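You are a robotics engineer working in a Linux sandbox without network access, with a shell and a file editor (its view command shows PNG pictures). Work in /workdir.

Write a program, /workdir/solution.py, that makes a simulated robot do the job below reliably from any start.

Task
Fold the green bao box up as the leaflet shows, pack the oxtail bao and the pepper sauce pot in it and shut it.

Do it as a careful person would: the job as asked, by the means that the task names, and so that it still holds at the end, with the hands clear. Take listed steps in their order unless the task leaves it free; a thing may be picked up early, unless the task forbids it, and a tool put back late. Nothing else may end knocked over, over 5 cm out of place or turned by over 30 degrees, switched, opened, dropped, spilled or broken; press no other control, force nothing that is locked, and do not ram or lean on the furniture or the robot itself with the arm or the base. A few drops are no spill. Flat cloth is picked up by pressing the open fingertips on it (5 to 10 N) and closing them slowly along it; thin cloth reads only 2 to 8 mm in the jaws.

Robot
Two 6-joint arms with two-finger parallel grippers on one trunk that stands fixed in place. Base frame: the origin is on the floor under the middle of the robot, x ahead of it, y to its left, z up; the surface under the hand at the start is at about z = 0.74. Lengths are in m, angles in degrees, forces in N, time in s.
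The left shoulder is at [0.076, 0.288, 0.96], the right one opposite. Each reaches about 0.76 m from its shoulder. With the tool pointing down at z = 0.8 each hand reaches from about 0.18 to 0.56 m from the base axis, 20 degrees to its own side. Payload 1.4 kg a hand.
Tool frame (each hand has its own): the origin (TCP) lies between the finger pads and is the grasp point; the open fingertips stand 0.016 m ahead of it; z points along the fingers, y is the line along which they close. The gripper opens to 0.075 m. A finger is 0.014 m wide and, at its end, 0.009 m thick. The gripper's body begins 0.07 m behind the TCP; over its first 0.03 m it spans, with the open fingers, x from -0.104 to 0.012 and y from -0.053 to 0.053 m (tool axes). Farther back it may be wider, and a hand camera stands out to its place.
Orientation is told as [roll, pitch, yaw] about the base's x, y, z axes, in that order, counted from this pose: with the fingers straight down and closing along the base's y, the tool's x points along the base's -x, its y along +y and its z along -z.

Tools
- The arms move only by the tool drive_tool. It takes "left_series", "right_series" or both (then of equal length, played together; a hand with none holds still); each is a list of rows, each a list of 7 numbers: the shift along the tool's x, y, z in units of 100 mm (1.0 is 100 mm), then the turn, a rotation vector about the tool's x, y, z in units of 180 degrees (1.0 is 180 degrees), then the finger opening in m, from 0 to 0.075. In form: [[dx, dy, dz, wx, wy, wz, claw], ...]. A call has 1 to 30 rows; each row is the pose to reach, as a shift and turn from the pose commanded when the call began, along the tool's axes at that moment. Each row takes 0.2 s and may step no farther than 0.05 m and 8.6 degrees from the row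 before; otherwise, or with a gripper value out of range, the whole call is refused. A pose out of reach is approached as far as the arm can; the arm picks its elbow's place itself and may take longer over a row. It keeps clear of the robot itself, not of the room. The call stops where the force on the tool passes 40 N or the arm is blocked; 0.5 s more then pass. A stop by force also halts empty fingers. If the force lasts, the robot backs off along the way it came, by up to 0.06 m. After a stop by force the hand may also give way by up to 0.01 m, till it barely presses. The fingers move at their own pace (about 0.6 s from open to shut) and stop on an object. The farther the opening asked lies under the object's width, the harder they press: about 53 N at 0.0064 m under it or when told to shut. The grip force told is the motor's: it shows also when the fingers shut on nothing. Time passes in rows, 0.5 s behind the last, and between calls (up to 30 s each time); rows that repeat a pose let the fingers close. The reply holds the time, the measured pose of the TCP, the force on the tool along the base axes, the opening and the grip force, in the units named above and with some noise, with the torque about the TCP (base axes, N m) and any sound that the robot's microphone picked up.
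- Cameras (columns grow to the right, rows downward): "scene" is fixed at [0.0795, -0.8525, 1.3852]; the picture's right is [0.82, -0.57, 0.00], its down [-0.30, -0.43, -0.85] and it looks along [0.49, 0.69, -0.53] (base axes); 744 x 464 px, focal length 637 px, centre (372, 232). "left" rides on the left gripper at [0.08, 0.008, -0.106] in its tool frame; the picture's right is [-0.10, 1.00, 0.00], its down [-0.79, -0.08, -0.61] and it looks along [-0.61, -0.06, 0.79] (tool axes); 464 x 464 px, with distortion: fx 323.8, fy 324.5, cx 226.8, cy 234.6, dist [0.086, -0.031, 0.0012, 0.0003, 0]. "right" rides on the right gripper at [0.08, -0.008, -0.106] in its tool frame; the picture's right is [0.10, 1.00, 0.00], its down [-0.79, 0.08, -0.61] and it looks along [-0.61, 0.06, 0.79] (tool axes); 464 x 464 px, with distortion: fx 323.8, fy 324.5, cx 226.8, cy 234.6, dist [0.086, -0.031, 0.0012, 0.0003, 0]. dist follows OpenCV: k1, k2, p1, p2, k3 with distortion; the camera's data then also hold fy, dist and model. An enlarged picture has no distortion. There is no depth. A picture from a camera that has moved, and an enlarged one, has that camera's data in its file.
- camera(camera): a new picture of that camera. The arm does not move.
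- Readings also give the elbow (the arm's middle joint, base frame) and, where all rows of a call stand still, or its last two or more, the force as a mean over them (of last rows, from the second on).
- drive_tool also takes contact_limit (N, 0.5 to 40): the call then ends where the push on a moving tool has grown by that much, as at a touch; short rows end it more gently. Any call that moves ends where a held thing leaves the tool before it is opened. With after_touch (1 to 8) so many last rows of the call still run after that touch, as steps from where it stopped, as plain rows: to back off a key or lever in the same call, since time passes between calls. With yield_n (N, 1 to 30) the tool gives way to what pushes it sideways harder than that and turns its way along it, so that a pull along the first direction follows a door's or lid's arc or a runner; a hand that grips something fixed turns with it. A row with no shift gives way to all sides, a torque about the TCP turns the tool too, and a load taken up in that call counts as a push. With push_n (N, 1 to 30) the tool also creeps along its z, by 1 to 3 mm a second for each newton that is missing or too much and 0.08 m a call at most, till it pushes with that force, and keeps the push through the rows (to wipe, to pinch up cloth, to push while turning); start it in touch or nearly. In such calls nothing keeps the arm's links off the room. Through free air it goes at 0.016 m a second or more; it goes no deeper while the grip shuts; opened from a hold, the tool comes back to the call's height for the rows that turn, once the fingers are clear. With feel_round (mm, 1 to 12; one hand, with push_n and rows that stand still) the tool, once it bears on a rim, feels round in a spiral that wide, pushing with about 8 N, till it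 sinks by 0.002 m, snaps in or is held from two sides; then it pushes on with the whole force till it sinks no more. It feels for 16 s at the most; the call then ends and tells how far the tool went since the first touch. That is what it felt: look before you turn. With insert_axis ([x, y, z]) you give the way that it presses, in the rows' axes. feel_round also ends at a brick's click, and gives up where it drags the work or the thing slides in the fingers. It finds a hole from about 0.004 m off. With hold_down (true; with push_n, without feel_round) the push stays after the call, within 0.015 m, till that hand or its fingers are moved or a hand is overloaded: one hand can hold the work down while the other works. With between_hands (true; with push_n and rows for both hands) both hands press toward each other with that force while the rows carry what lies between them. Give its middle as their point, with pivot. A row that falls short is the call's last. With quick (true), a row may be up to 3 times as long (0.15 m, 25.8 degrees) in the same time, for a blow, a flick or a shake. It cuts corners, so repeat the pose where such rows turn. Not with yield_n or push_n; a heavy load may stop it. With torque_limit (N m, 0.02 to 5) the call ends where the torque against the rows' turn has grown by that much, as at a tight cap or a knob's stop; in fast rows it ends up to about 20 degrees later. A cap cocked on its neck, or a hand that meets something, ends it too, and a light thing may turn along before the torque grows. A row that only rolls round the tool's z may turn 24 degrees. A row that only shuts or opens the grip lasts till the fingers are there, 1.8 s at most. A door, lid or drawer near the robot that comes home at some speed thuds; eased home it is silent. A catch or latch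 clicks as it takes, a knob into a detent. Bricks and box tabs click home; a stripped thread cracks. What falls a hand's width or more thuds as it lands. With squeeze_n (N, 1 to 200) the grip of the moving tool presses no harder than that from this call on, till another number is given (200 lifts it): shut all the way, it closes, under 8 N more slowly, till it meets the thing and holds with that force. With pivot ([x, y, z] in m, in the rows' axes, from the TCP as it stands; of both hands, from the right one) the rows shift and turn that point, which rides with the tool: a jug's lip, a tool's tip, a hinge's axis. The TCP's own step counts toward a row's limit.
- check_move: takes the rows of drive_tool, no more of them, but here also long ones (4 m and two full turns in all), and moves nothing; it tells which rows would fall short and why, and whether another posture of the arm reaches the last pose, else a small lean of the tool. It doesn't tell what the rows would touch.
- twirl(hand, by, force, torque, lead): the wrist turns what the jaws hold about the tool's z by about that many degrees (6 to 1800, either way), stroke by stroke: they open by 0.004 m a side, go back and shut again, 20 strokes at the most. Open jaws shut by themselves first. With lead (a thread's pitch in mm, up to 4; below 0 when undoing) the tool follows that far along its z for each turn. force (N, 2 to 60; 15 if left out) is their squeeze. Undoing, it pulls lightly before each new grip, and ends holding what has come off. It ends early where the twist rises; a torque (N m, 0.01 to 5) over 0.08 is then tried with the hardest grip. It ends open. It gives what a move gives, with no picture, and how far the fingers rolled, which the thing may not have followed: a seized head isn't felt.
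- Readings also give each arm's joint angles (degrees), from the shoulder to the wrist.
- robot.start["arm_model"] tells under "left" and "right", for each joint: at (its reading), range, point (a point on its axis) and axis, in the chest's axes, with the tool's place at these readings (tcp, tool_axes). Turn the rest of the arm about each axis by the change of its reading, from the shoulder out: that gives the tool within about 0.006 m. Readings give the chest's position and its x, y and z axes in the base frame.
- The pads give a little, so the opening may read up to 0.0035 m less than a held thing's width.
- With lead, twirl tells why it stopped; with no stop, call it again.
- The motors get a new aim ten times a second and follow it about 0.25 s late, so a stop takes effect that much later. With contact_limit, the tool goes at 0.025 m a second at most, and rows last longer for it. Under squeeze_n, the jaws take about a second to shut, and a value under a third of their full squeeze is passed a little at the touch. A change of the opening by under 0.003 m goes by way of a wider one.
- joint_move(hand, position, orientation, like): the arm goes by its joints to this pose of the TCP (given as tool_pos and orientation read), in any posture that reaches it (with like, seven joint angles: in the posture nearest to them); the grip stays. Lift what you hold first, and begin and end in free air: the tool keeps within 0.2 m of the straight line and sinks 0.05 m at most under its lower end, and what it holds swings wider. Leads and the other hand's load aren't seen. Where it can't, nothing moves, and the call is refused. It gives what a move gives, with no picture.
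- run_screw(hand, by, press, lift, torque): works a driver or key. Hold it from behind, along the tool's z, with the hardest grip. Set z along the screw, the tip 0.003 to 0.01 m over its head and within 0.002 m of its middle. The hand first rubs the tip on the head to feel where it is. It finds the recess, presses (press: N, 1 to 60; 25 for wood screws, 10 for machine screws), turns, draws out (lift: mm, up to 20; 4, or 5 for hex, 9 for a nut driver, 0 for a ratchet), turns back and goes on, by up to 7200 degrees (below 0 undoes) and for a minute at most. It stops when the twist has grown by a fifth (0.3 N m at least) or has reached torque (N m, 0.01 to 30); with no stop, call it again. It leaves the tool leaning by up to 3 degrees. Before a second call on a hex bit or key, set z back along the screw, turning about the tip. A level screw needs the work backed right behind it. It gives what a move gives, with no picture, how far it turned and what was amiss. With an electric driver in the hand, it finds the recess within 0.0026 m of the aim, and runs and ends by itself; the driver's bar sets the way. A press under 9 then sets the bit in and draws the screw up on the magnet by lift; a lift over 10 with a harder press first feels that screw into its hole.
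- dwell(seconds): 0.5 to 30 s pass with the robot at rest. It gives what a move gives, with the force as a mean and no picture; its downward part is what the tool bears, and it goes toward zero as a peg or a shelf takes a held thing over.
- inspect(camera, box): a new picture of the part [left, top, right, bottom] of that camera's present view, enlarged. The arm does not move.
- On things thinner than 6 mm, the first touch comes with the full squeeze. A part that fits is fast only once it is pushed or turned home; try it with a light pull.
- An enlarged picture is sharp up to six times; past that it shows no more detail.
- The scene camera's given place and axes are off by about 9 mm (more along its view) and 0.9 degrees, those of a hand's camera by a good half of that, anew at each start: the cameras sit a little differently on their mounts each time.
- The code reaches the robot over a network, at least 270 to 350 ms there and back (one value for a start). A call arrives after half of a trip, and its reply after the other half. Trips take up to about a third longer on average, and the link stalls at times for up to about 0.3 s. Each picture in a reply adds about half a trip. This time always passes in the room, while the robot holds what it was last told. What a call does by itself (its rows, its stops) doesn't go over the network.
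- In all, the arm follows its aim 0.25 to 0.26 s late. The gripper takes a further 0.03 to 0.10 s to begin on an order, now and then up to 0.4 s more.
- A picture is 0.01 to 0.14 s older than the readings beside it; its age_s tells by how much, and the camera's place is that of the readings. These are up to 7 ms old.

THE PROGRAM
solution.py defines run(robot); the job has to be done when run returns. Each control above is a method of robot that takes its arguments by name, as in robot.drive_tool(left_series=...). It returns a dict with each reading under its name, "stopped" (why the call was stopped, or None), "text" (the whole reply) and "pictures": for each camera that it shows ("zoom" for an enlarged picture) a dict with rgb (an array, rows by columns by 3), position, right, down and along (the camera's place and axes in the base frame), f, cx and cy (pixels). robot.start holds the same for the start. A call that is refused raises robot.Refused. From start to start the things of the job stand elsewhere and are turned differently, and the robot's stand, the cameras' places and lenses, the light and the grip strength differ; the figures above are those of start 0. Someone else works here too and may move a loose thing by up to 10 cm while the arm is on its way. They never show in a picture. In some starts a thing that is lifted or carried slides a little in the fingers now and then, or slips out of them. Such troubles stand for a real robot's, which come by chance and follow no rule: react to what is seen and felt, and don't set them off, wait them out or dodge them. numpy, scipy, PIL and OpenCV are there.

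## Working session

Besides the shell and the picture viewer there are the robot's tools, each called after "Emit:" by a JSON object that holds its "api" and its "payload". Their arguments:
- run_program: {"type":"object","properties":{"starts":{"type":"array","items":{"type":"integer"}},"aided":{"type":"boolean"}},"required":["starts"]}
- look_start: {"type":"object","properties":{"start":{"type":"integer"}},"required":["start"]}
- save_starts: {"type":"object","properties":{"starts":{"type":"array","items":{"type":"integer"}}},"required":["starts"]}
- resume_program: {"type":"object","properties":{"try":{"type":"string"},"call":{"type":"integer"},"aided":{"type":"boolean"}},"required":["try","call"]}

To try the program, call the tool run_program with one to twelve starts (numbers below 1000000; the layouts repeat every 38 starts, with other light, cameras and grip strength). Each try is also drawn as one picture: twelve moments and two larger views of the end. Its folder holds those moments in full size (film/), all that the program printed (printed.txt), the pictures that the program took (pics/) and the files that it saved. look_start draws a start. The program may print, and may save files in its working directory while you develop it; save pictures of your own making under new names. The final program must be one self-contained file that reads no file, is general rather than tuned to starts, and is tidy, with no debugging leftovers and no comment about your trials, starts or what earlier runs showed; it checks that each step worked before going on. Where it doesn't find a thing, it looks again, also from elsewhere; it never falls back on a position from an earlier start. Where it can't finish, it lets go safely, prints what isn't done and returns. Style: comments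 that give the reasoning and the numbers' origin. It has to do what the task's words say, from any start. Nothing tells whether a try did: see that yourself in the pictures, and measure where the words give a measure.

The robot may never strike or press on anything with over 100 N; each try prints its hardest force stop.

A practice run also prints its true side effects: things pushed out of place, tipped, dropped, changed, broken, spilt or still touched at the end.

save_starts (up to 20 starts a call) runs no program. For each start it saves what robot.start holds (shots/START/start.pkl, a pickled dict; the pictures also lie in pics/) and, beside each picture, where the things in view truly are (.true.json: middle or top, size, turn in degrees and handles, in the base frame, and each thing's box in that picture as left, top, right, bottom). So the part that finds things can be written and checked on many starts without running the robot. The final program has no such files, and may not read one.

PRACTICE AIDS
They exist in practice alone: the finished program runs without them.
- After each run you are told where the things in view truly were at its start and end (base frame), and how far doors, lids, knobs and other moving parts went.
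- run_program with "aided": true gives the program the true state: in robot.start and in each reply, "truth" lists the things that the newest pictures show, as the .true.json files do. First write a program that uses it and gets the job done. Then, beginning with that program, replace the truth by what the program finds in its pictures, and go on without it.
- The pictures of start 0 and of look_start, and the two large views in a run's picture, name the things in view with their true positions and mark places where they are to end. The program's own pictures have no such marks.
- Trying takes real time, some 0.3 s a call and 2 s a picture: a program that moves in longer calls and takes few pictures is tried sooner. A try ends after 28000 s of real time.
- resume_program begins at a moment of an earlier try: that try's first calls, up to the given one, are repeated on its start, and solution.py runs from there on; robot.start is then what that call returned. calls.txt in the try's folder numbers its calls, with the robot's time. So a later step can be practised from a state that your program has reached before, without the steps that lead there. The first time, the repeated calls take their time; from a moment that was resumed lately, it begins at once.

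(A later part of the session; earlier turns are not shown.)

```bash
cd /workdir; cat new/d_arm.py new/e_hands.py
```

```text
# ---------------------------------------------------------------- the arms

TIP, THICK, HALF = 0.016, 0.009, 0.007     # a fingertip: ahead of the TCP, its thickness, half its width
OPEN = 0.075
FULL = 200                                 # the squeeze_n that lifts the limit on the grip
STIFFNESS = np.array([80, 80, 80, 12, 12, 10.0])                # N m per radian, from pressing on the table
FRICTION = np.radians([0.17, 0.33, 0.30, 0.20, 0.25, 0.25])     # how far a moving joint trails in free air
HAND = [corners((-0.104, 0.012), (-0.06, 0.06), (-0.09, -0.058)),          # the gripper's body,
        corners((-0.075, -0.013), (-0.031, 0.031), (-0.2, -0.09)),         # its motor
        corners((-0.02, 0.102), (-0.022, 0.022), (-0.128, -0.092))]        # and its camera
BALL = 1.1 * np.r_[np.eye(3), -np.eye(3), corners(*[(-0.58, 0.58)] * 3)]


def read_pose(reply, side):
    R = Rotation.from_euler("xyz", reply[side + "_orientation"], degrees=True).as_matrix()
    return pose(R @ DOWN, reply[side + "_tool_pos"])


def row_to(T, grip, command):
    D = inv(command) @ T
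    return np.r_[D[:3, 3] * 10, rotvec(D[:3, :3]) / np.pi, np.clip(grip, 0, OPEN)].tolist()


class Aim:
    """A true tool pose, with the opening and a force that the tool's point `at` is to exert there."""

    def __init__(self, target, grip=None, push=(0, 0, 0), at=(0, 0, TIP)):
        self.target, self.grip, self.push, self.at = target, grip, np.array(push, float), at


class Arm:
    """One arm: its kinematics, and how its true pose differs from the pose that it reads."""

    def __init__(self, start, side):
        model = start["arm_model"][side]
        self.side, self.sign = side, 1 if side == "left" else -1
        self.used = [i for i, (low, high) in enumerate(model["range"]) if high > low]
        chest = pose(np.array(start["chest axes"], float).T, start["chest position"])
        self.zero = np.radians(model["at"])[self.used]
        self.limits = np.radians(model["range"])[self.used]
        self.points = apply(chest, np.array(model["point"])[self.used])
        self.axes = np.array([unit(chest[:3, :3] @ model["axis"][i]) for i in self.used])
        axes = Rotation.from_matrix(np.array(model["tool_axes"], float).T).as_matrix()
        self.tool = chest @ pose(axes, model["tcp"])
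        self.mount = self.told_mount = inv(read_pose(start, side)) @ told_camera(start["pictures"][side])
        self.error = np.zeros((3, 6))      # of each joint: offset, give under load, play
        self.sag = np.zeros(6)             # what weight leaves between command and reading
        self.way = np.zeros(6)             # the way that each joint last went, from -1 to 1
        self.update(start)
        self.command, self.grip = self.read, min(self.width, OPEN)
        self.lost = False                  # after a stop the command is only roughly known

    def update(self, reply):
        self.read = read_pose(reply, self.side)
        self.q = np.radians(reply[self.side + "_joint angles"])[self.used]
        self.width = reply[self.side + "_grip_width"]
        self.force = np.linalg.norm(reply[self.side + "_force"])

    def forward(self, q):
        """The tool's pose, and each joint's point and axis, at joint angles q."""
        R, t = np.eye(3), np.zeros(3)
        points, axes = np.empty((6, 3)), np.empty((6, 3))
        for j, (p, a, angle) in enumerate(zip(self.points, self.axes, q - self.zero)):
            points[j], axes[j] = R @ p + t, R @ a
            R = R @ rot(a * angle)
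            t = points[j] - R @ p
        return pose(R, t) @ self.tool, points, axes

    def inverse(self, target, seed):
        q = np.array(seed, float)
        for _ in range(40):
            T, points, axes = self.forward(q)
            miss = np.r_[target[:3, 3] - T[:3, 3], rotvec(target[:3, :3] @ T[:3, :3].T)]
            if np.abs(miss).max() < 1e-4:
                break
            J = np.vstack([np.cross(axes, T[:3, 3] - points).T, axes.T])
            step = np.linalg.solve(J.T @ J + 1e-5 * np.eye(6), J.T @ miss)
            q += step * min(1.0, 0.4 / np.abs(step).max())
        astray = np.abs(q - np.clip(q, *self.limits.T)).max() > 0.2       # into a posture that the arm lacks
        return self.inverse(target, self.zero) if astray and seed is not self.zero else q

    def within_limits(self, q, at):
        """Joint angles near q that the arm can take: the point `at` stays, the tool leans instead."""
        low, high = (self.limits + np.radians([2.5, -2.5])).T
        target = self.forward(q)[0]
        for _ in range(8 if ((q < low) | (q > high)).any() else 0):
            q = np.clip(q, low, high)
            free = (q > low) & (q < high)
            T, points, axes = self.forward(q)
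            miss = np.r_[apply(target, at) - apply(T, at), 0.02 * rotvec(target[:3, :3] @ T[:3, :3].T)]
            J = np.vstack([np.cross(axes, apply(T, at) - points).T, 0.02 * axes.T]) * free
            q = q + np.linalg.solve(J.T @ J + 1e-6 * np.eye(6), J.T @ miss)
        return q

    def margin(self, target):
        """How many degrees the tightest joint has left at this pose; below 0 it is out of reach."""
        q = self.inverse(target, self.zero)
        if gap(self.forward(q)[0], target)[0] > 0.001:
            return -90.0
        return np.degrees(min((q - self.limits[:, 0]).min(), (self.limits[:, 1] - q).min()))

    def loads(self, q):
        """What each kind of joint error scales with: 1, gravity's torque, and its sign."""
        T, p, axes = self.forward(q)
        middles = np.array([p[1], (p[1] + p[2]) / 2, (p[2] + p[3]) / 2, (p[3] + p[4]) / 2, p[5],
                            apply(T, [-0.04, 0, -0.09])])
        weights = np.outer([0, 1.4, 1.0, 0.45, 0.4, 0.7], -9.81 * UP)      # rough masses of the links
        moments = np.cumsum(np.cross(middles, weights)[::-1], 0)[::-1]
        torque = ((moments - np.cross(p, np.cumsum(weights[::-1], 0)[::-1])) * axes).sum(1)
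        return np.array([np.ones(6), torque / 5, np.tanh(torque / 0.1)])

    def correction(self, q):
        """The motion that takes the pose as read to the true pose."""
        return self.forward(q + (self.error * self.loads(q)).sum(0))[0] @ inv(self.forward(q)[0])

    @property
    def pose(self):
        return self.correction(self.q) @ self.read

    def hulls(self):
        """Convex parts that cover the fingers, the gripper, its motor and camera, and the links."""
        half = self.width / 2
        parts = [np.r_[corners((-HALF, HALF), (s * half, s * (half + THICK)), [TIP]),
                       corners((-0.074, HALF), (s * half, s * (half + 0.022)), [-0.058])] for s in (1, -1)]
        T, joints = self.pose, self.forward(self.q)[1]
        chain = np.r_[joints[1:5], [apply(T, [-0.044, 0, -0.19])]]
        return [apply(T, part) for part in parts + HAND] + [
            np.r_[a + radius * BALL, b + radius * BALL]
            for a, b, radius in zip(chain, chain[1:], (0.05, 0.075, 0.05, 0.045))]

    def commands(self, aims):
        """The (pose, opening) to command for each aim: soft joints need a lead to move and to push."""
        q, last, grip, result = self.inverse(self.read, self.q), self.pose, self.grip, []
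        for aim in aims:
            for share in (0.75, 1.0):
                before = q
                for _ in range(2):
                    q = self.inverse(inv(self.correction(q)) @ blend(last, aim.target, share), q)
                self.way = np.clip(self.way + (q - before) / FRICTION, -1, 1)
            q = self.within_limits(q, aim.at)
            T, points, axes = self.forward(q)
            lead = np.cross(axes, apply(T, aim.at) - points) @ aim.push / STIFFNESS
            last, grip = aim.target, grip if aim.grip is None else aim.grip
            led = np.clip(q + lead + self.sag + self.way * FRICTION, *(self.limits + np.radians([1, -1])).T)
            result.append((self.forward(led)[0], grip))
        return result


class Rig:
    """Both arms, moved by true poses in the base frame, and what is known of the box."""

    def __init__(self, robot):
        self.robot = robot
        self.left, self.right = self.arms = [Arm(robot.start, side) for side in SIDES]
        self.scene_fix = np.eye(4)         # the motion that takes the scene camera as told to its true pose
        self.scene_known = False           # whether that has been measured
        self.box = self.place = None       # where the box is, and where it belongs for the present step
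        self.folds = dict.fromkeys(CREASES, 0.0)       # the creases' angles as the steps expect them
        self.seen = dict(self.folds)                   # and as they were last seen
        self.clicks = 0                                # of tabs going home
        self.locked = set()                            # the sides whose tabs have clicked

    def other(self, arm):
        return self.right if arm is self.left else self.left

    def note(self, reply):
        self.clicks += str(reply.get("heard", "")).count("click")
        for arm in self.arms:
            arm.update(reply)
        return reply

    def play(self, paths, step=0.03, hold=0, carrying=False, **options):
        """Run {arm: [(commanded pose, opening), ...]} in rows of `step` and 8 degrees at the most."""
        rows = [{arm: (arm.command, arm.grip) for arm in paths}]
        for k in range(max(map(len, paths.values()))):
            last, aims = rows[-1], {arm: path[min(k, len(path) - 1)] for arm, path in paths.items()}
            spans = [np.array(gap(last[arm][0], aims[arm][0])) / [step, 8] for arm in paths]
            count = max(1, int(np.ceil(np.max(spans) - 1e-6)))
            rows += [{arm: (blend(last[arm][0], T, s), last[arm][1] + s * (grip - last[arm][1]))
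                      for arm, (T, grip) in aims.items()} for s in np.arange(1, count + 1) / count]
        rows = rows[1:] + rows[-1:] * hold
        while rows:
            series = {arm.side + "_series": [row_to(*row[arm], arm.command) for row in rows[:30]] for arm in paths}
            reply = self.note(self.robot.drive_tool(**series, **options))
            why = reply["stopped"]
            stop = re.search(r"in row (\d+)", why or "")
            played = min(int(stop[1]) if stop else 30, len(rows))
            for arm in paths:
                arm.command, arm.grip = rows[played - 1][arm]
                arm.lost |= f"{arm.side} hand out of reach" in reply["text"]
            rows = rows[played:]
            if why:       # a stop makes the measured pose the commanded one, of both hands
                resume = {arm: [(arm.command, arm.grip)] for arm in self.arms}
                for arm in self.arms:
                    arm.command, arm.lost = arm.read, True
                # Card that slides out from between the fingers ends a call too, and does no harm.
                if carrying or "left the tool" not in why:
                    raise Stopped(why)
                self.play(resume, carrying=True)

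    def move(self, paths, **options):
        """Like play, with a true pose or an Aim, or a list of them, for each arm."""
        paths = {arm: path if isinstance(path, list) else [path] for arm, path in paths.items()}
        self.play({arm: arm.commands([p if isinstance(p, Aim) else Aim(p) for p in path])
                   for arm, path in paths.items()}, **options)

    def settle(self, paths, **options):
        """Move through free air, and learn from what the soft joints left short."""
        self.move(paths, hold=1, **options)
        for arm, path in paths.items():
            end = path[-1] if isinstance(path, list) else path
            target = end.target if isinstance(end, Aim) else end
            rest = arm.inverse(arm.read, arm.q) + arm.way * FRICTION
            if arm.lost or gap(arm.pose, target)[0] > 0.015:
                arm.command, arm.lost = arm.forward(rest + arm.sag)[0], False
                self.move({arm: end}, hold=1)
            else:
                arm.sag += 0.3 * (np.clip(arm.inverse(arm.command, arm.q) - rest, -0.012, 0.012) - arm.sag)
            if gap(arm.pose, target)[0] > 0.02:
                raise Stopped("a pose was out of reach")

    def swing(self, targets):
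        """A long way through free air, with open jaws: even in the joints, it meets none of their ends."""
        paths = {}
        for arm, target in targets.items():
            way = np.linspace(arm.q, arm.inverse(inv(arm.correction(arm.q)) @ target, arm.zero), 5)[1:-1]
            paths[arm] = [Aim(T, OPEN) for T in [arm.correction(q) @ arm.forward(q)[0] for q in way] + [target]]
        self.settle(paths, step=0.045, squeeze_n=FULL)

    def reaches(self, arm, poses):
        """Whether the robot itself leaves room for the hand to go through these poses."""
        rows = [row_to(inv(arm.correction(arm.q)) @ T, OPEN, arm.command) for T in poses]
        return "fall short" not in self.robot.check_move(**{arm.side + "_series": rows})["text"]

    def hulls(self):
        return self.left.hulls() + self.right.hulls()

    def look(self, arm, play=0.005):
        """The view of a hand's camera."""
        picture = self.robot.camera(camera=arm.side)["pictures"][arm.side]
        arm.read = told_camera(picture) @ inv(arm.told_mount)
        return View(picture, arm.pose @ arm.mount, self.hulls(), play)

    def look_down(self, points=None):
        """The scene camera's view, enlarged on these points if they are given and in it."""
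        whole = self.robot.start["pictures"]["scene"]
        if points is not None:
            Q = apply(inv(self.scene_fix @ told_camera(whole)), points)
            uv = Q[:, :2] / Q[:, 2:] * whole["f"] + [whole["cx"], whole["cy"]]
            low, high = (np.clip(v, 0, whole["rgb"].shape[1::-1]) for v in (uv.min(0) - 25, uv.max(0) + 25))
        if points is None or (high - low).min() < 60:
            picture = self.robot.camera(camera="scene")["pictures"]["scene"]
        else:
            picture = self.robot.inspect(camera="scene", box=np.r_[low, high].round().tolist())["pictures"]["zoom"]
        return View(picture, self.scene_fix @ told_camera(picture), self.hulls(), 0.0007)
# ---------------------------------------------------------------- hand poses
# A hand's angles are (yaw, pitch, roll) as the right hand has them; the left one mirrors them. A pitch
# below 0 leans the hand toward its camera, which keeps the gripper's body off what lies ahead of it.

def hand_axes(arm, yaw, pitch, roll, lean=0.0):
    return ry(-lean) @ rz(-arm.sign * yaw) @ ry(pitch) @ rx(-arm.sign * roll) @ DOWN


def hand_at(arm, tip, angles):
    """The tool pose that puts the middle between the fingertips on a point."""
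    R = hand_axes(arm, *angles)
    return pose(R, np.asarray(tip, float) - TIP * R[:, 2])


def touch(rig, arm, point, toward, angles, push=(0, 0, 0), width=0.0, finger=0):
    """The aim that puts a fingertip's foremost corner, seen along `toward`, on a point of the box's frame."""
    R = hand_axes(arm, *angles)
    middle = np.array([0, finger * (width + THICK) / 2, TIP])
    half = np.array([HALF, THICK / 2 if finger else THICK + width / 2, 0])
    at = middle + half * np.clip(R.T @ toward / 0.15, -1, 1)
    return Aim(rig.box @ pose(R, point - R @ at), width, rig.box[:3, :3] @ push, at)


def press(rig, arm, folds, name, point, angles, force=0.0, **more):
    """The aim that pushes on a point of a panel's outer face while the creases have these angles."""
    frame = panel_frames(folds)[name]
    more.setdefault("push", force * frame[:3, 2])
    return touch(rig, arm, apply(frame, [*point, -CARD / 2]), frame[:3, 2], angles, **more)


def moved(rig, arm, aim, x, outward, z):
    """An aim shifted along the box's axes, without its push."""
    return Aim(pose(None, rig.box[:3, :3] @ [x, arm.sign * outward, z]) @ aim.target, aim.grip)


def beside(arm):
    """From here a hand reaches all its work in a straight line, and sees the box between its fingers."""
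    return hand_at(arm, (0.39, arm.sign * 0.22, TABLE + 0.17), (90, -28, 0))


def is_home(arm):
    return gap(arm.pose, beside(arm))[0] < 0.015


def home(rig, *arms):
    away = [arm for arm in arms or rig.arms if not is_home(arm) or arm.grip < OPEN]
    if any(arm.pose[0, 3] < 0.1 for arm in away):       # from back there a straight line meets the trunk
        rig.swing({arm: beside(arm) for arm in away})
    elif away:
        rig.settle({arm: [beside(arm)] + [Aim(beside(arm), OPEN)] * 2 for arm in away},
                   step=0.045, squeeze_n=FULL)


def retreat(rig, tries=3):
    """After a stop: take the load off, let go, and draw each hand back along its fingers and up."""
    try:
        for arm in rig.arms:
            if not is_home(arm):
                T, grip = arm.pose, min(arm.width + 0.015, OPEN)
                back = pose(None, 0.02 * UP - 0.06 * T[:3, 2]) @ T
                high = pose(None, max(TABLE + 0.14 - back[2, 3], 0) * UP) @ back
                rig.move({arm: [Aim(T), Aim(T, grip), Aim(T), Aim(T), back, high]}, step=0.02, squeeze_n=FULL)
        home(rig)
    except Stopped:
        if tries == 1:
            raise
        retreat(rig, tries - 1)
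```

```bash
cd /workdir; cat new/h_place.py new/l_lid.py new/m_run.py
```

```text
# ---------------------------------------------------------------- doing, checking and repeating

# The back wall is folded with the lid turned to the left, clear of the leaflet and in the left wrist's
# range. All else is done square to the robot, as near as the trunk lets a leaning hand come.
BACK_PLACE, MAIN_PLACE = lying(0.378, 0.015, 15), lying(0.405, 0, 0)


def attempt(rig, step, *arguments):
    """Run a step, bring both hands home however it ends, and look at the result."""
    try:
        step(rig, *arguments)
        home(rig)
    except Stopped:
        retreat(rig)
    see(rig)


def in_place(rig, slack=1.0):
    dx, dy = rig.box[:2, 3] - rig.place[:2, 3]
    return max(abs(dx) / 0.008, abs(dy) / 0.015, abs(heading(rig.box) - heading(rig.place)) / 3) < slack


def bring_to_place(rig, slack=1.0):
    for _ in range(8):
        if in_place(rig, slack) or rig.folds["lid"] > 15:       # a lid that is partly down bars the front wall
            return
        flaps_flat = max(rig.folds[side + " outer"] + rig.folds[side + " inner"] for side in SIDES) < 25
        attempt(rig, drag if flaps_flat else slide)
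        slack = min(slack, 1.3)
    if not in_place(rig, 2):
        raise Failure("the box could not be moved to where the hands reach it")


def repeat(rig, what, done, step, *arguments, tries=4):
    """Attempt a step until a look shows it done; the box is put back first if it has strayed."""
    for _ in range(tries):
        if not done():
            bring_to_place(rig, 2)
            attempt(rig, step, *arguments)
    if not done():
        raise Failure(what)


# ---------------------------------------------------------------- moving the box

def next_stroke(rig):
    """Where one drag is to bring the blank. The leaflet stands at the far right, so a lid that points
    to the right is swung round farther to the left."""
    turn, goal = heading(rig.box), rig.place
    if turn < -8 and rig.folds["back"] < 20:
        goal = lying(0.36, 0.12, min(turn + (30 if rig.box[1, 3] > 0.07 else 10), 10))
    return lying(*goal[:2, 3], turn + np.clip(heading(goal) - turn, -30, 30))


def finger_spot(rig, arm, goal):
    """The point of the flat card, farthest to the hand's side, that stays over the table and in reach."""
    flat = [number for number, name in enumerate(NAMES)
            if rig.folds["back"] + rig.folds["left wing"] < 10 or name.endswith(("inner", "top", "outer"))]
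    cells = np.argwhere(~grown(~np.isin(RASTER, flat), 22)[::5, ::5])
    spots = np.c_[cells * 0.005 - 0.32, np.zeros(len(cells))]
    ends = np.array([apply(T, spots) for T in (rig.box, goal)])
    stretch = np.linalg.norm((ends - arm.points[1])[..., :2], axis=2).max(0)
    awkward = np.maximum(0.33 - ends[..., 0].min(0), 0) + np.maximum(stretch - 0.44, 0)
    return spots[np.argmax(arm.sign * ends[..., 1].mean(0) - 10 * awkward - 0.1 * np.abs(spots[:, 0]))]


def drag(rig, force=9):
    """Slide the blank under a fingertip of each hand; one alone could not turn it."""
    goal = blend(rig.box, next_stroke(rig), 1.25)       # the card creeps back under the fingers
    spots = {arm: finger_spot(rig, arm, goal) for arm in rig.arms}

    def aim(arm, point, height=0.0, push=(0, 0, 0)):
        return Aim(hand_at(arm, point + height * UP, (0, -5, 5)), 0.0, push)

    def tips():
        return {arm: np.r_[apply(arm.pose, [0, 0, TIP])[:2], rig.box[2, 3]] for arm in spots}

    here = {arm: apply(rig.box, spot) for arm, spot in spots.items()}
    rig.settle({arm: [aim(arm, p, 0.1), aim(arm, p, 0.012)] for arm, p in here.items()}, squeeze_n=FULL)
    rig.move({arm: [aim(arm, p), aim(arm, p, 0, -force * UP)] for arm, p in here.items()}, step=0.008, hold=1)
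    ends = {arm: apply(goal @ inv(rig.box), p) for arm, p in tips().items()}
    for friction in (0.5, 0.55, 0.65, 0.75):
        here = tips()
        way = {arm: np.linalg.norm(ends[arm] - p) for arm, p in here.items()}
        if max(way.values()) < 0.006:
            break
        push = {arm: force * (friction * (ends[arm] - p) / max(way[arm], 0.006) - UP) for arm, p in here.items()}
        rig.move({arm: [aim(arm, p, 0, push[arm]), aim(arm, ends[arm], 0, push[arm])] for arm, p in here.items()},
                 step=0.01, hold=1)
    rig.box = blend(rig.box, goal, 0.8)
    rig.move({arm: [aim(arm, p, 0, -2 * UP), aim(arm, p, 0.012), aim(arm, p, 0.1)] for arm, p in tips().items()})


def on_front_wall(rig, arm, angle, grip, back=0.0, force=0, y=0.063):
    """The aim that has the front wall's upper part between the fingers, drawn back along them."""
    spot = apply(panel_frames({"front": angle})["front"], [-0.111, arm.sign * y, 0])
    R = ry(angle - 90) @ hand_axes(arm, 90, -37, 0)
    return Aim(rig.box @ pose(R, spot - back * R[:, 2]), grip, -force * UP, (0, 0, 0))


def grip_front(rig, arm, force, y=0.063):
    angle = rig.folds["front"]
    rig.settle({arm: [on_front_wall(rig, arm, angle, 0.035, back, y=y) for back in (0.09, 0.045)]}, squeeze_n=FULL)
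    rig.move({arm: on_front_wall(rig, arm, angle, 0.035, y=y)}, step=0.015)
    rig.move({arm: on_front_wall(rig, arm, angle, 0.0, y=y)}, hold=3)
    check_pinch(arm)
    rig.move({arm: on_front_wall(rig, arm, angle, 0.0, 0, force, y)}, step=0.012)


def release_front(rig, arm, angle, y=0.063):
    rig.move({arm: [on_front_wall(rig, arm, angle, grip, back, y=y)
                    for grip, back in [(0, 0)] + [(0.035, 0)] * 3 + [(0.035, 0.09)]]})


def check_pinch(arm):
    if arm.width < 0.0005:       # card reads about 1.1 mm, empty fingers 0.2 at the most
        raise Stopped("the fingers missed the card")


def slide(rig, square=False):
    """Slide the standing box by its front wall. Between locked sides, that wall then stays as it is turned."""
    half_up = {arm: 20 < rig.folds[arm.side + " outer"] < 80 for arm in rig.arms}       # such a flap is in the way
    arm, angle = min(rig.arms, key=lambda arm: half_up[arm] - arm.sign * (rig.box[1, 3] - 0.03)), rig.folds["front"]
    grip_front(rig, arm, 1, 0.045)
    rig.box = rig.place
    rig.move({arm: on_front_wall(rig, arm, angle, 0.0, 0, 1, 0.045)}, step=0.008, hold=2)
    if square:
        rig.move({arm: [on_front_wall(rig, arm, a, 0.0, 0, 12, 0.045) for a in (angle, 91)]}, step=0.012, hold=3)
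        angle = rig.folds["front"] = 89
    release_front(rig, arm, angle, 0.045)
# ---------------------------------------------------------------- the lid

def on_tuck(rig, arm, lid, tuck, slant, grip=None, deep=0.030, y=0.060):
    """The aim that has the tuck between the fingers, from the side and slanted toward its crease."""
    frame = panel_frames({"back": rig.folds["back"], "lid": lid, "tuck": tuck})["tuck"]
    along = -np.array([np.sin(np.radians(slant)), arm.sign * np.cos(np.radians(slant)), 0])
    across = -arm.sign * UP
    R = np.array([np.cross(across, along), across, along]).T
    return Aim(rig.box @ frame @ pose(R, (0.2324 + deep, arm.sign * y, 0)), grip)


def fold_wing(rig, arm):
    """As a front ear: one finger sweeps the wing in, and closing the hand takes it on toward the lid."""
    name = arm.side + " wing"

    def aim(angle):
        point = (0.179, arm.sign * (0.0825 + np.interp(angle, (40, 90), (0.044, 0.036))))
        width = np.interp(angle, (30, 75, 110, 145, 163, 172), (0.0, 0.058, 0.054, 0.029, 0.012, 0.005))
        return press(rig, arm, {**rig.folds, name: angle}, name, point, (90, -72, 0), 0.5,
                     width=width, finger=-arm.sign)

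    rig.settle({arm: [moved(rig, arm, aim(-22), -0.02, 0.07, 0.02), moved(rig, arm, aim(-22), 0, 0.05, 0)]},
               squeeze_n=FULL)
    rig.move({arm: aim(-22)})
    for first, last in ((-22, 100), (100, 165)):
        rig.move({arm: [aim(angle) for angle in steps(first, last, 12)]}, hold=4)
    rig.move({arm: [aim(angle) for angle in steps(165, 70, 15)] + [moved(rig, arm, aim(70), 0, 0.05, 0)]})
    rig.folds[name] = 90


WING_IN = 85       # a wing that stands out farther lands on the side wall
TUCK_BENT = 33


def fold_lid_flaps(rig, arm):
    """The other hand pinches the tuck and bends it, and so holds the lid while this one folds its wing."""
    holder, lid, tuck = rig.other(arm), rig.folds["lid"], rig.folds["tuck"]
    slant = 3 if tuck < TUCK_BENT else 15
    rig.settle({holder: [on_tuck(rig, holder, lid, tuck, slant + 30, 0.04, 0.06, 0.15),
                         on_tuck(rig, holder, lid, tuck, slant + 20, 0.04, 0.05, 0.105)]}, squeeze_n=FULL)
    rig.move({holder: on_tuck(rig, holder, lid, tuck, slant)}, step=0.015, hold=1)
    rig.move({holder: on_tuck(rig, holder, lid, tuck, slant, 0.0)}, hold=5, squeeze_n=35)
    check_pinch(holder)
    if tuck < TUCK_BENT:       # to about half of the right angle; shutting the lid does the rest
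        keys = [(0, 25), (0, 50), (-1, 70), (-2, 85), (-3, 98), (-3, 98), (-1, 70), (0, 46)]
        rig.move({holder: [on_tuck(rig, holder, lid + more, angle, slant) for more, angle in keys if angle > tuck]},
                 step=0.012, hold=1)
        tuck = rig.folds["tuck"] = 44
    leave = [on_tuck(rig, holder, lid, tuck, slant + more, 0.045, *spot) for more, *spot in (
        [0], [0], [0], [15, 0.045, 0.105], [25, 0.05, 0.15])]
    see(rig)
    for _ in range(2):
        if rig.folds[arm.side + " wing"] < WING_IN:
            fold_wing(rig, arm)
            home(rig, arm)
            see(rig)
    rig.move({holder: leave}, squeeze_n=FULL)


# Lid, tuck, and the front finger's distance from the tuck's crease. The tuck is squeezed well past the
# right angle, so that its edge comes down inside the front wall.
ROOF_KEYS = [(0, 60, 0.032), (0, 80, 0.032), (4, 100, 0.032), (18, 118, 0.032), (38, 125, 0.032),
             (54, 125, 0.032), (66, 119, 0.030), (73, 110, 0.024)]
ROOF_Y = 0.058      # leaves 3 cm between the grippers' bodies


def on_lid(rig, arm, lid, lean, width=0.07, force=0):
    """The aim that has the rear finger on the lid; wide open, the other one passes in front of the box."""
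    return press(rig, arm, {"back": rig.folds["back"], "lid": lid}, "lid", (0.203, arm.sign * ROOF_Y),
                 (90, -42, 0, lean), width=width, finger=arm.sign, push=-force * UP)


def push_lid_home(rig):
    rig.move({arm: [on_lid(rig, arm, 85, 2, force=1), on_lid(rig, arm, 96, -5, force=3)] for arm in rig.arms},
             step=0.008, hold=2)
    rig.folds.update(lid=93, tuck=86)
    rig.move({arm: [on_lid(rig, arm, 92, -5), moved(rig, arm, on_lid(rig, arm, 88, 0), 0, 0, 0.06)]
              for arm in rig.arms})


def shut_lid(rig):
    """Take lid and tuck like a roof between the fingers, lower them together, and press the lid home.

    The box slides under 1 N. So the fingertips follow the card's own arcs, and two hands keep it square.
    """
    back, first_lid, first_tuck = (rig.folds[name] for name in ("back", "lid", "tuck"))
    if first_lid > 64 and first_tuck > 88:       # the tuck is inside the front wall already
        aims = {arm: on_lid(rig, arm, first_lid - 6, 5) for arm in rig.arms}
        rig.settle({arm: [moved(rig, arm, aim, 0, 0.1, 0.05), moved(rig, arm, aim, 0, 0, 0.04), aim]
                    for arm, aim in aims.items()}, squeeze_n=FULL)
        return push_lid_home(rig)

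    def roof(arm, lid, tuck, deep=0.032):
        frames = panel_frames({"back": back, "lid": lid, "tuck": tuck})
        R = hand_axes(arm, 90, -42, 0, np.clip(lid + tuck / 2 - 90, 8, 30))       # along the roof's bisector
        across = R[:, 1] * np.sign(R[0, 1])
        clear = CARD / 2 + THICK * max(-across @ frames["tuck"][:3, 2], 0)       # for the finger's outer corner
        front = apply(frames["tuck"], [0.2324 + deep, arm.sign * ROOF_Y, -clear])
        inward = frames["lid"][:3, 2]
        width = (apply(frames["lid"], [0.2, 0, -CARD / 2]) - front) @ inward / min(across @ inward, -0.05)
        width = np.clip(width + np.interp(lid + tuck, (60, 104, 136), (0.02, 0.01, 0)), 0.02, OPEN)
        return Aim(rig.box @ pose(R, front + across * width / 2 - R @ [HALF, 0, TIP]), width,
                   -np.interp(lid, (0, 40), (0, 0.4)) * UP)

    def both(path, **options):
        rig.move({arm: path(arm) for arm in rig.arms}, **options)

    above = {arm: roof(arm, first_lid - 3, first_tuck - 10) for arm in rig.arms}
    rig.settle({arm: [moved(rig, arm, aim, -0.01, 0.12, 0.05), moved(rig, arm, aim, 0, 0, 0.04)]
                for arm, aim in above.items()}, squeeze_n=FULL)
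    both(lambda arm: [above[arm], roof(arm, first_lid, first_tuck + 5)], step=0.01)
    for lid, tuck, deep in ROOF_KEYS:
        if tuck > first_tuck + 5 or lid > first_lid + 10:
            both(lambda arm: roof(arm, max(lid, first_lid), tuck, deep), step=0.01, hold=2)
    both(lambda arm: [on_lid(rig, arm, 75, 15, 0.04, 0.5), on_lid(rig, arm, 75, 5, 0.055, 0.5)], step=0.01, hold=1)
    both(lambda arm: on_lid(rig, arm, 76, 5, force=0.5), hold=2)
    push_lid_home(rig)
# ---------------------------------------------------------------- the job

def prepare(rig, items):
    """Calibrate roughly, clear the table, lay the blank ready, and calibrate again where the work is."""
    surveys = survey(rig)
    for item in items:
        park(rig, item)
    home(rig)
    see(rig)
    rig.place = BACK_PLACE
    bring_to_place(rig)
    survey(rig, surveys)
    home(rig)


def fold_back_wall(rig, items):
    see(rig)
    repeat(rig, "the back wall could not be lifted",
           lambda: rig.folds["back"] > 35 and rig.folds["left wing"] < 8, raise_back, tries=6)
    repeat(rig, "the back wall does not stand", lambda: rig.folds["back"] > 77, overfold_back, tries=6)


def fold_front_wall(rig, items):
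    rig.place = MAIN_PLACE
    bring_to_place(rig)
    repeat(rig, "the front wall does not stand", lambda: rig.folds["front"] > 78, overfold_front, tries=6)


def fold_all_ears(rig, items):
    for arm in (rig.right, rig.left):
        repeat(rig, f"the {arm.side} ears are not in",
               lambda: min(rig.folds[f"{arm.side} {wall} ear"] for wall in ("back", "front")) >= EAR_IN,
               fold_ears, arm, tries=3)


def fold_sides(rig, items):
    for arm in rig.arms:
        repeat(rig, f"the {arm.side} side wall is not locked",
               lambda: arm.side in rig.locked and rig.folds[arm.side + " outer"] > 80, fold_side, arm)


def pack_items(rig, items):
    for item in items:
        bring_to_place(rig, 2)
        pack(rig, item)
        see(rig)
    attempt(rig, slide, True)


def fold_wings(rig, items):
    rig.folds.update(lid=0, tuck=0)       # no step has bent them yet, and the looks so far hardly showed them
    see(rig)
    for arm in rig.arms:
        repeat(rig, f"the lid's {arm.side} wing is not in",
               lambda: rig.folds[arm.side + " wing"] >= WING_IN and rig.folds["tuck"] >= TUCK_BENT,
               fold_lid_flaps, arm, tries=3)


def close_box(rig, items):
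    repeat(rig, "the lid does not stay shut", lambda: rig.folds["back"] + rig.folds["lid"] > 172, shut_lid)


STAGES = [("get ready", prepare), ("fold the back wall up", fold_back_wall),
          ("fold the front wall up", fold_front_wall), ("fold the ears in", fold_all_ears),
          ("fold and lock the side walls", fold_sides), ("pack the bao and the pot", pack_items),
          ("fold the lid's wings and tuck", fold_wings), ("shut the lid", close_box)]


def run(robot):
    rig = Rig(robot)
    items = things_to_pack(rig)
    for number, (_, stage) in enumerate(STAGES):
        try:
            stage(rig, items)
        except (Failure, robot.Refused) as failure:
            print(f"Stopped: {failure}. Not done: {'; '.join(name for name, _ in STAGES[number:])}.")
            try:
                retreat(rig)
            except (Failure, robot.Refused):
                print("The hands could not be drawn clear.")
            return
    print("The box is folded, packed and shut.")
```

```bash
cd /workdir; cat new/i_walls.py new/j_sides.py
```

```text
# ---------------------------------------------------------------- front and back walls
# Points on panels are given where they lie on the flat blank.

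def hold(rig, arm, x, y, width, angles, high=0.1, firmly=20):
    """Press on the card with about half of the 40 N that stop a move; gives the way back up."""
    def aim(z, force=0):
        return touch(rig, arm, [x, y, z], -UP, angles, -force * UP, width)

    rig.settle({arm: [aim(high), aim(0.012)]}, squeeze_n=FULL)
    rig.move({arm: [aim(-0.003), aim(0.001, firmly)]}, step=0.01, hold=1)
    return [aim(0.001), aim(0.012), aim(high)]


def hook(rig, arm, hinge, out, length, top, angles, force):
    """Catch a flat flap's edge on a fingertip's corner and carry it up round its crease.

    `hinge` is a point of the crease and `out` the way from there to the edge. The finger lands on the
    table just beyond the edge and pushes toward the crease; the edge stays caught by that push.
    """
    out = np.array(out, float)

    def aim(angle, radius=length, z=0.0, push=0, down=0):
        along = out * np.cos(np.radians(angle)) + UP * np.sin(np.radians(angle))
        return touch(rig, arm, hinge + along * radius + UP * z, -out - UP, angles,
                     -unit(along + out) * push - UP * down)

    rig.move({arm: aim(0, length + 0.003, 0.09)})
    for beyond in length + np.array([0.003, 0.006, 0.002, 0.009]):
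        rig.settle({arm: [aim(0, beyond, 0.04), aim(0, beyond, 0.007)]}, squeeze_n=FULL)
        rig.move({arm: [aim(0, beyond, -0.001), aim(0, beyond, -0.001, 0, 4)]}, step=0.005, hold=1)
        rig.move({arm: aim(0, length, -0.001, force + 2, 4)}, step=0.008, hold=1)
        rig.move({arm: [aim(angle, push=force) for angle in (6, 12)]}, hold=1)
        if abs((apply(inv(rig.box) @ arm.pose, aim(0).at) - hinge) @ out - length) < 0.014:
            break
        rig.move({arm: pose(None, 0.02 * UP) @ arm.pose})       # it rode over the edge
    else:
        raise Stopped("the edge was not caught")
    rig.move({arm: [aim(angle, push=force) for angle in steps(12, top)[1:]]}, hold=1)
    rig.move({arm: [aim(top, length + 0.015), aim(top * 0.6, length + 0.025)]}, hold=1)


def crack_wing(rig):
    """Bend the lid's left wing up a little, so that it can be pinched."""
    up = hold(rig, rig.right, 0.108, -0.02, 0.0, (90, -33, 0))
    hook(rig, rig.left, np.array([0.18, 0.0825, 0]), (0, 1, 0), 0.0583, 50, (0, -5, -5), 4)
    rig.folds["left wing"] = 24
    rig.move({rig.left: touch(rig, rig.left, [0.15, 0.18, 0.1], -UP, (0, -5, 0)), rig.right: up})


def raise_back(rig):
    """Lift lid and back wall by the wing, then bend the wing flat again: the sides need its room."""
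    if rig.folds["back"] < 35 and rig.folds["left wing"] < 15:
        return crack_wing(rig)
    arm, back, wing, lid = rig.left, rig.folds["back"], rig.folds["left wing"], rig.folds["lid"]

    def aim(back, wing, grip=None, out=0.048, twist=None):
        frame = panel_frames({"back": back, "lid": lid, "left wing": wing})["left wing"]
        if twist is None:          # keeps the wrist within its range as the lid comes up
            twist = np.interp(back, (0, 30, 60, 90, 115), (0, 5, 22, 42, 50))
        return Aim(rig.box @ frame @ pose(hand_axes(arm, twist, 0, 90), (0.186, 0.0825 + out, 0)), grip)

    up = hold(rig, rig.right, -0.04, -0.06, 0.0, (90, -38, -20))
    rig.settle({arm: [aim(back, max(45, wing + 10), 0.02, 0.11), aim(back, wing + 4, 0.02, 0.09)]})
    rig.move({arm: aim(back, wing + 7)}, step=0.012)
    rig.move({arm: aim(back, wing + 7, 0.0)}, hold=5, squeeze_n=35)
    check_pinch(arm)
    for key in ((30, 30), (60, 28), (90, 25), (115, 25)):
        if key[0] > back:
            rig.move({arm: aim(*key)}, step=0.015, hold=1)
    for *key, twist in ((90, 10, 48), (88, -15, 48), (86, -38, 48), (80, -6, 40), (60, 0, 28)):
        rig.move({arm: aim(*key, twist=twist)}, step=0.015, hold=1)
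    rig.move({arm: aim(60, 0, 0.03, twist=28)}, hold=2, squeeze_n=FULL)
    rig.move({arm: aim(60, 5, out=0.1, twist=28)})
    rig.folds.update({"back": 50, "left wing": -3})
    rig.move({rig.right: up})


# The back wall's angle -> the finger's distance from the crease, and the hand's angles.
BACK_KEYS = [(45, 0.085, 0, 0, 76), (65, 0.065, 10, 20, 62), (85, 0.058, 20, 15, 60),
             (100, 0.055, 25, 5, 60), (120, 0.052, 28, -5, 55), (145, 0.052, 25, -20, 45)]


def overfold_back(rig):
    """Push the back wall over until its ears meet the flaps; it then stays at about 84 degrees."""
    arm = rig.left

    def aim(angle, y=0.066, force=0.0):
        radius, *angles = keyed(BACK_KEYS, angle)
        return press(rig, arm, {"back": angle}, "back", (0.056 + radius, y), angles, force)

    first = min(rig.folds["back"], 75) - 10
    rig.move({arm: moved(rig, arm, aim(first, 0.175), 0.03, 0.03, 0)})
    up = hold(rig, rig.right, 0.0, -0.195, OPEN, (90, -40, 0), firmly=25)
    rig.settle({arm: aim(first, 0.175)})
    rig.move({arm: aim(first)})
    rig.move({arm: [aim(a, force=np.interp(a, (100, 152), (1, 7))) for a in steps(first, 152)]}, hold=25)
    rig.move({arm: [aim(angle) for angle in steps(152, 68)]})
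    rig.folds["back"] = 84
    rig.move({arm: aim(68, 0.19), rig.right: up})


def raise_front(rig):
    up = hold(rig, rig.left, -0.010, 0.03, 0.045, (90, -42, -4), 0.13)
    hook(rig, rig.right, np.array([-0.056, -0.04, 0]), (-1, 0, 0), 0.0663, 70, (90, -22, 6), 6)
    rig.folds["front"] = 38
    rig.move({rig.right: touch(rig, rig.right, [-0.125, -0.08, 0.09], -UP, (90, -22, 0))})
    rig.move({rig.left: up})


def overfold_front(rig):
    """As the back wall. The holder stands on the side flap, since the wall comes down over the floor."""
    if rig.folds["front"] < 24:
        return raise_front(rig)
    arm = rig.right

    def aim(angle, force=0.0):
        angles = (90, -15, np.interp(angle, (15, 60, 150), (-15, -12, -8)))
        return press(rig, arm, {"front": angle}, "front", (-0.106, -0.04), angles, force)

    first = min(rig.folds["front"], 70) - 12
    up = hold(rig, rig.left, 0.0, 0.2, OPEN, (90, -38, 0), 0.13)
    rig.settle({arm: [touch(rig, arm, [-0.127, -0.05, z], [1, 0, 0], (90, -20, -5)) for z in (0.1, 0.02)]})
    rig.move({arm: [aim(a, np.interp(a, (100, 150), (1, 6))) for a in steps(first, 150)]}, hold=25)
    rig.move({arm: [aim(angle) for angle in steps(150, 68)]})
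    rig.folds["front"] = 85
    rig.move({arm: touch(rig, arm, [-0.1, -0.06, 0.12], -UP, (90, -15, 0)), rig.left: up})


# ---------------------------------------------------------------- ears

def on_ear(rig, arm, wall, lean, angle, height, radius, angles, force, **more):
    name = f"{arm.side} {wall} ear"
    point = ((0.056 + height) * (1 if wall == "back" else -1), arm.sign * (0.0886 + radius))
    return press(rig, arm, {wall: lean, name: angle}, name, point, angles, force, **more)


def fold_back_ear(rig, arm):
    """No one posture follows the ear all the way: a level hand starts it, a leaning one finishes it."""
    name, back = arm.side + " back ear", rig.folds["back"]

    def start(angle, force=0.0):       # the wall gives way before the ear does, till it is past upright
        lean = np.interp(angle, (0, 30), (back, 95))
        radius, *angles = keyed([(0, 0.041, 0, 0, 64), (45, 0.038, 5, -2, 67), (90, 0.033, 10, -4, 70)], angle)
        return on_ear(rig, arm, "back", lean, angle, np.interp(back, (60, 84), (0.034, 0.026)), radius, angles, force)

    def finish(angle, force=0.0):
        angles = keyed([(45, 90, -38, -18, 14), (110, 90, -36, -14, 10), (160, 90, -28, -20, 10)], angle)
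        lean = np.interp(angle, (105, 160), (back, min(back, 62)))      # nothing holds the wall; it yields
        height = np.interp(angle, (60, 130), (0.034, 0.028))
        return on_ear(rig, arm, "back", lean, angle, height, 0.036, angles, force)

    if rig.folds[name] < 42:
        rig.settle({arm: [moved(rig, arm, start(-16), 0, 0.07, 0.03), moved(rig, arm, start(-16), 0, 0.035, 0)]})
        rig.move({arm: start(-16)})
        rig.move({arm: [start(angle, 1.2) for angle in steps(-16, 88, 12)]}, hold=1)
        rig.folds[name] = 50
        rig.move({arm: [start(70), moved(rig, arm, start(45), 0, 0.02, 0),
                        moved(rig, arm, start(45), -0.01, 0.07, 0.03)]})
    rig.settle({arm: [moved(rig, arm, finish(25), -0.02, 0.06, 0.03), moved(rig, arm, finish(25), 0, 0.02, 0)]})
    for first, last in ((25, 110), (110, 160)):
        rig.move({arm: [finish(angle, 0.5) for angle in steps(first, last, 12)]}, hold=2)
    rig.move({arm: [finish(angle) for angle in steps(160, 70, 15)] + [moved(rig, arm, finish(70), -0.01, 0.05, 0.02)]})
    rig.folds.update({name: 88, "back": min(back, 62)})


def fold_front_ear(rig, arm):
    """The far finger sweeps the ear in; closing the hand takes it on toward the wall."""
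    def aim(angle, force=0.0):
        width = np.interp(angle, (30, 75, 110, 145, 163), (0.0, 0.055, 0.050, 0.027, 0.012))
        return on_ear(rig, arm, "front", rig.folds["front"], angle, 0.032, np.interp(angle, (40, 90), (0.040, 0.033)),
                      (90, -48, 0), force, width=width, finger=arm.sign)

    rig.settle({arm: [moved(rig, arm, aim(-18), 0.02, 0.06, 0.05), moved(rig, arm, aim(-18), 0, 0.04, 0)]})
    rig.move({arm: aim(-18)})
    for first, last in ((-18, 110), (110, 163)):
        rig.move({arm: [aim(angle, 0.5) for angle in steps(first, last, 12)]}, hold=2)
    rig.move({arm: [aim(angle) for angle in steps(163, 80, 15)] + [moved(rig, arm, aim(80), 0, 0.05, 0.04)]})
    rig.folds[arm.side + " front ear"] = 89


EAR_IN = 82        # an ear that stands out farther jams the side wall


def fold_ears(rig, arm):
    """Both ears of one side, the back one first, while the other hand holds the box by its front wall."""
    holder = rig.other(arm)
    grip_front(rig, holder, 18)
    see(rig)
    for wall, fold in (("back", fold_back_ear), ("front", fold_front_ear)):
        for _ in range(2):
            if rig.folds[f"{arm.side} {wall} ear"] < EAR_IN:
                fold(rig, arm)
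                home(rig, arm)
                see(rig)
    rig.move({holder: on_front_wall(rig, holder, 93, 0.0, 0, 8)}, hold=2)      # leaves the wall upright
    rig.folds["front"] = 85
    release_front(rig, holder, 90)
# ---------------------------------------------------------------- side walls

# The inner finger's way with the inner wall, over the ears and down: outward, height, opening, pitch, roll.
ROLL_PATH = [(0.230, 0.050, 0, -20, 25), (0.180, 0.040, 0, -20, 30), (0.151, 0.061, 0, -35, 25),
             (0.127, 0.078, 0.02, -40, 25), (0.098, 0.086, 0.04, -40, 25), (0.071, 0.084, 0.042, -40, 22),
             (0.046, 0.076, 0.044, -40, 15), (0.042, 0.055, 0.044, -40, 8), (0.046, 0.032, 0.040, -40, 3)]
# A wall that has been rolled before keeps its curl and is pushed up by the outer finger instead, while
# the inner one passes over it: the wall's angle, distance from its crease, opening, the hand's lean.
AGAIN_PATH = [(22, 0.13, OPEN, 50), (30, 0.055, OPEN, 55), (50, 0.05, OPEN, 50), (70, 0.05, OPEN, 40),
              (90, 0.05, 0.052, 32)]


def rolling(rig, arm, *keys):
    return [touch(rig, arm, [0.008, arm.sign * y, z], [0, -arm.sign, 0], (0, pitch, roll),
                  width=width, finger=-arm.sign) for y, z, width, pitch, roll in keys]


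def behind_outer(rig, arm, angle, radius, width, lean):
    name = arm.side + " outer"
    point = apply(panel_frames({name: angle})[name], [0.008, arm.sign * (0.0907 + radius), -CARD / 2])
    R = rx(-arm.sign * lean) @ hand_axes(arm, 0, -40, 0)
    return Aim(rig.box @ pose(R, point - R @ [0, arm.sign * width / 2, TIP]), width)


def over_ears(rig, arm, z, width, force=0, x=0.012):
    """The aim that has the fingers astride both ears of a side, or its finished wall."""
    return Aim(rig.box @ hand_at(arm, (x, arm.sign * 0.0886, z), (0, -37, 0)), width, -force * UP, (HALF, 0, TIP))


def leave_ears(rig, arm):
    rig.move({arm: [over_ears(rig, arm, *key) for key in (
        (0.007, 0.0), *[(0.007, 0.016)] * 4, (0.025, 0.05), (0.025, 0.05), (0.08, 0.05, 0, -0.005), (0.12, 0.05, 0, -0.03))]},
        squeeze_n=FULL)


def raise_side(rig, arm):
    """Bend the inner wall up, pinch it, and stand the flap upright once, while the ears can still give way."""
    names = [arm.side + part for part in (" outer", " top", " inner")]
    first, top, inner = (rig.folds[name] for name in names)
    if first + top + inner < 20:
        hook(rig, arm, np.array([0, arm.sign * 0.160, 0]), (0, arm.sign, 0), 0.0674, 75, (0, -5, -6), 4)
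        rig.folds.update(zip(names, (0, 7, 26)))
        return rig.move({arm: rolling(rig, arm, (0.24, 0.09, 0.0, -20, 25))})

    def aim(outer, grip=None, out=0.052):
        bent = min(inner + 5, max(103, first + top + inner + 5) - outer - top)      # keeps off the other hand
        frame = panel_frames(dict(zip(names, (outer, top, bent))))[names[2]]
        twist = np.interp(outer + top + inner, (30, 90), (-10, -36))                # and off the lid
        return Aim(rig.box @ frame @ pose(hand_axes(arm, twist, 0, 90), (-0.01, arm.sign * (0.1625 + out), 0)), grip)

    rig.settle({arm: [aim(first + 10, 0.03, 0.12), aim(first, 0.024, 0.095)]}, squeeze_n=FULL)
    rig.move({arm: aim(first)}, step=0.012)
    rig.move({arm: aim(first, 0.0)}, hold=5, squeeze_n=35)
    check_pinch(arm)
    rig.move({arm: [aim(angle) for angle in steps(first, 88)]}, step=0.015, hold=4)
    rig.move({arm: [aim(angle) for angle in steps(88, 50, 15)]})
    rig.move({arm: [aim(50, 0.03)] * 4 + [aim(50, out=0.1)]}, squeeze_n=FULL)
    rig.folds[names[0]] = 38


def erect_back(rig, arm, holder):
    """Hold the back wall at about 87 degrees while the holder shuts on its ears, which locks both walls.

    The inner wall can't close over the ears of a wall under 84 degrees, and lands on the top of one
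    over 90. That is finer than the arm can aim, so the wall is let back from where it stops: at
    91.5 degrees its ears meet the floor.
    """
    def aim(angle, y=0.082, force=0):
        return press(rig, arm, {"back": angle}, "lid", (0.156, arm.sign * y), (-6, 0, 68), push=(-force, 0, 0))

    first = min(rig.folds["back"], 70) - 12
    rig.settle({arm: [aim(80, 0.19), aim(first, 0.17)]})
    rig.move({arm: [aim(first)] + [aim(angle, force=1) for angle in steps(first, 87)]}, hold=1)
    slack = np.interp(rig.folds[arm.side + " wing"], (-10, 0), (0.015, 0.009))       # a wing bent back bears too
    rig.move({arm: moved(rig, arm, Aim(arm.pose), slack, 0, 0)}, hold=1)
    rig.move({holder: over_ears(rig, holder, 0.005, 0.0, 15)}, hold=3)
    rig.folds["back"] = 87
    rig.move({arm: [aim(72), aim(72, 0.18)]})


def roll_side(rig, arm):
    """Roll the inner wall over the ears and down into the box."""
    if rig.folds[arm.side + " top"] + rig.folds[arm.side + " inner"] < 70:
        start, path = rolling(rig, arm, *ROLL_PATH[:2]), rolling(rig, arm, *ROLL_PATH[2:])
    else:
        aims = [behind_outer(rig, arm, *key) for key in AGAIN_PATH]
        start, path = aims[:2], aims[2:] + rolling(rig, arm, *ROLL_PATH[-2:])
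    rig.settle({arm: start})
    rig.move({arm: path}, step=0.012, hold=1)
    if gap(arm.pose, path[-1].target)[0] > 0.025:
        raise Stopped("the side wall is stuck")


def lock_side(rig, arm):
    """Shut the fingers lightly on both walls, and press their top with the palm till both tabs click.

    The palm reaches the top only at a pitch near -48 degrees: steeper, the fingertips meet the floor,
    flatter, the camera meets the table. So the hand rocks about that pitch as it presses harder.
    """
    def astride(width, z, force=0, y=0.092, pitch=-48, x=0.035):
        tip = (x, arm.sign * (y - max(width, 0.007) / 2), z)
        return Aim(rig.box @ hand_at(arm, tip, (0, pitch, 0)), width, -force * UP, (0, 0, -0.078))

    rig.move({arm: astride(0.040, 0.025, 0, 0.100, -40, 0.008)}, step=0.01)
    rig.move({arm: astride(0.024, 0.025, 0, 0.092, -40, 0.008)}, hold=2)
    rig.move({arm: astride(0.024, 0.016, 0, 0.1005)}, step=0.01, hold=1)
    for squeeze in (6, 20):        # the tabs may scrape over the floor on their way to the slots
        rig.move({arm: astride(0.0, 0.016)}, hold=9, squeeze_n=squeeze)
        if arm.width < 0.0085:
            break
    if not 0.004 < arm.width < 0.0085:       # both walls with the ears between them read 6.3 mm
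        raise Stopped("the side wall does not close")
    rig.clicks = 0
    for force, pitch in ((20, -48), (27, -48), (28, -51), (28, -45), (32, -48), (36, -48)):
        if rig.clicks < 2 and arm.force < 33:
            rig.move({arm: astride(0.0, 0.012, force, pitch=pitch)}, step=0.008, hold=3, squeeze_n=6)
    if rig.clicks:
        rig.locked.add(arm.side)
    rig.move({arm: [astride(0.0, 0.014, 3), astride(0.03, 0.022, 0, 0.1035)]}, step=0.01, hold=2, squeeze_n=FULL)
    rig.folds.update({arm.side + part: 90 for part in (" outer", " top", " inner")})
    rig.move({arm: [over_ears(rig, arm, *key) for key in (
        (0.03, 0.04), (0.08, 0.05, 0, -0.005), (0.12, 0.05, 0, -0.03))]})


def go_astride(rig, arm):
    rig.settle({arm: [over_ears(rig, arm, 0.12, 0.06, 0, -0.03), over_ears(rig, arm, 0.08, 0.06, 0, -0.005)]})
    rig.move({arm: over_ears(rig, arm, 0.025, 0.06)}, step=0.015)


def fold_side(rig, arm):
    """One side wall, while the other hand stands on the floor astride the ears of the other side."""
    holder, outer = rig.other(arm), arm.side + " outer"
    if rig.folds[outer] > 20 or rig.folds["front"] < 83:       # leaning out, it lifts its ear into the fold
        slide(rig, square=True)
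        home(rig)
        see(rig)
    go_astride(rig, holder)
    rig.move({holder: over_ears(rig, holder, 0.015, 0.014)}, step=0.015, hold=2)
    rig.move({holder: [over_ears(rig, holder, 0.003, 0.014), over_ears(rig, holder, 0.005, 0.014, 15)]},
             step=0.01, hold=1)
    see(rig)
    for _ in range(3):
        if rig.folds[outer] < 28:
            raise_side(rig, arm)
            home(rig, arm)
            see(rig)
    if rig.folds[outer] >= 28:
        if holder.side in rig.locked:       # that side holds the back wall upright
            rig.move({holder: over_ears(rig, holder, 0.005, 0.0, 15)}, hold=5, squeeze_n=15)
        else:
            erect_back(rig, arm, holder)
            home(rig, arm)
        see(rig)
        if rig.folds[outer] > 80:           # the tabs sit in their slots, though not yet home
            go_astride(rig, arm)
        else:
            roll_side(rig, arm)
        lock_side(rig, arm)
        home(rig, arm)
    leave_ears(rig, holder)
```

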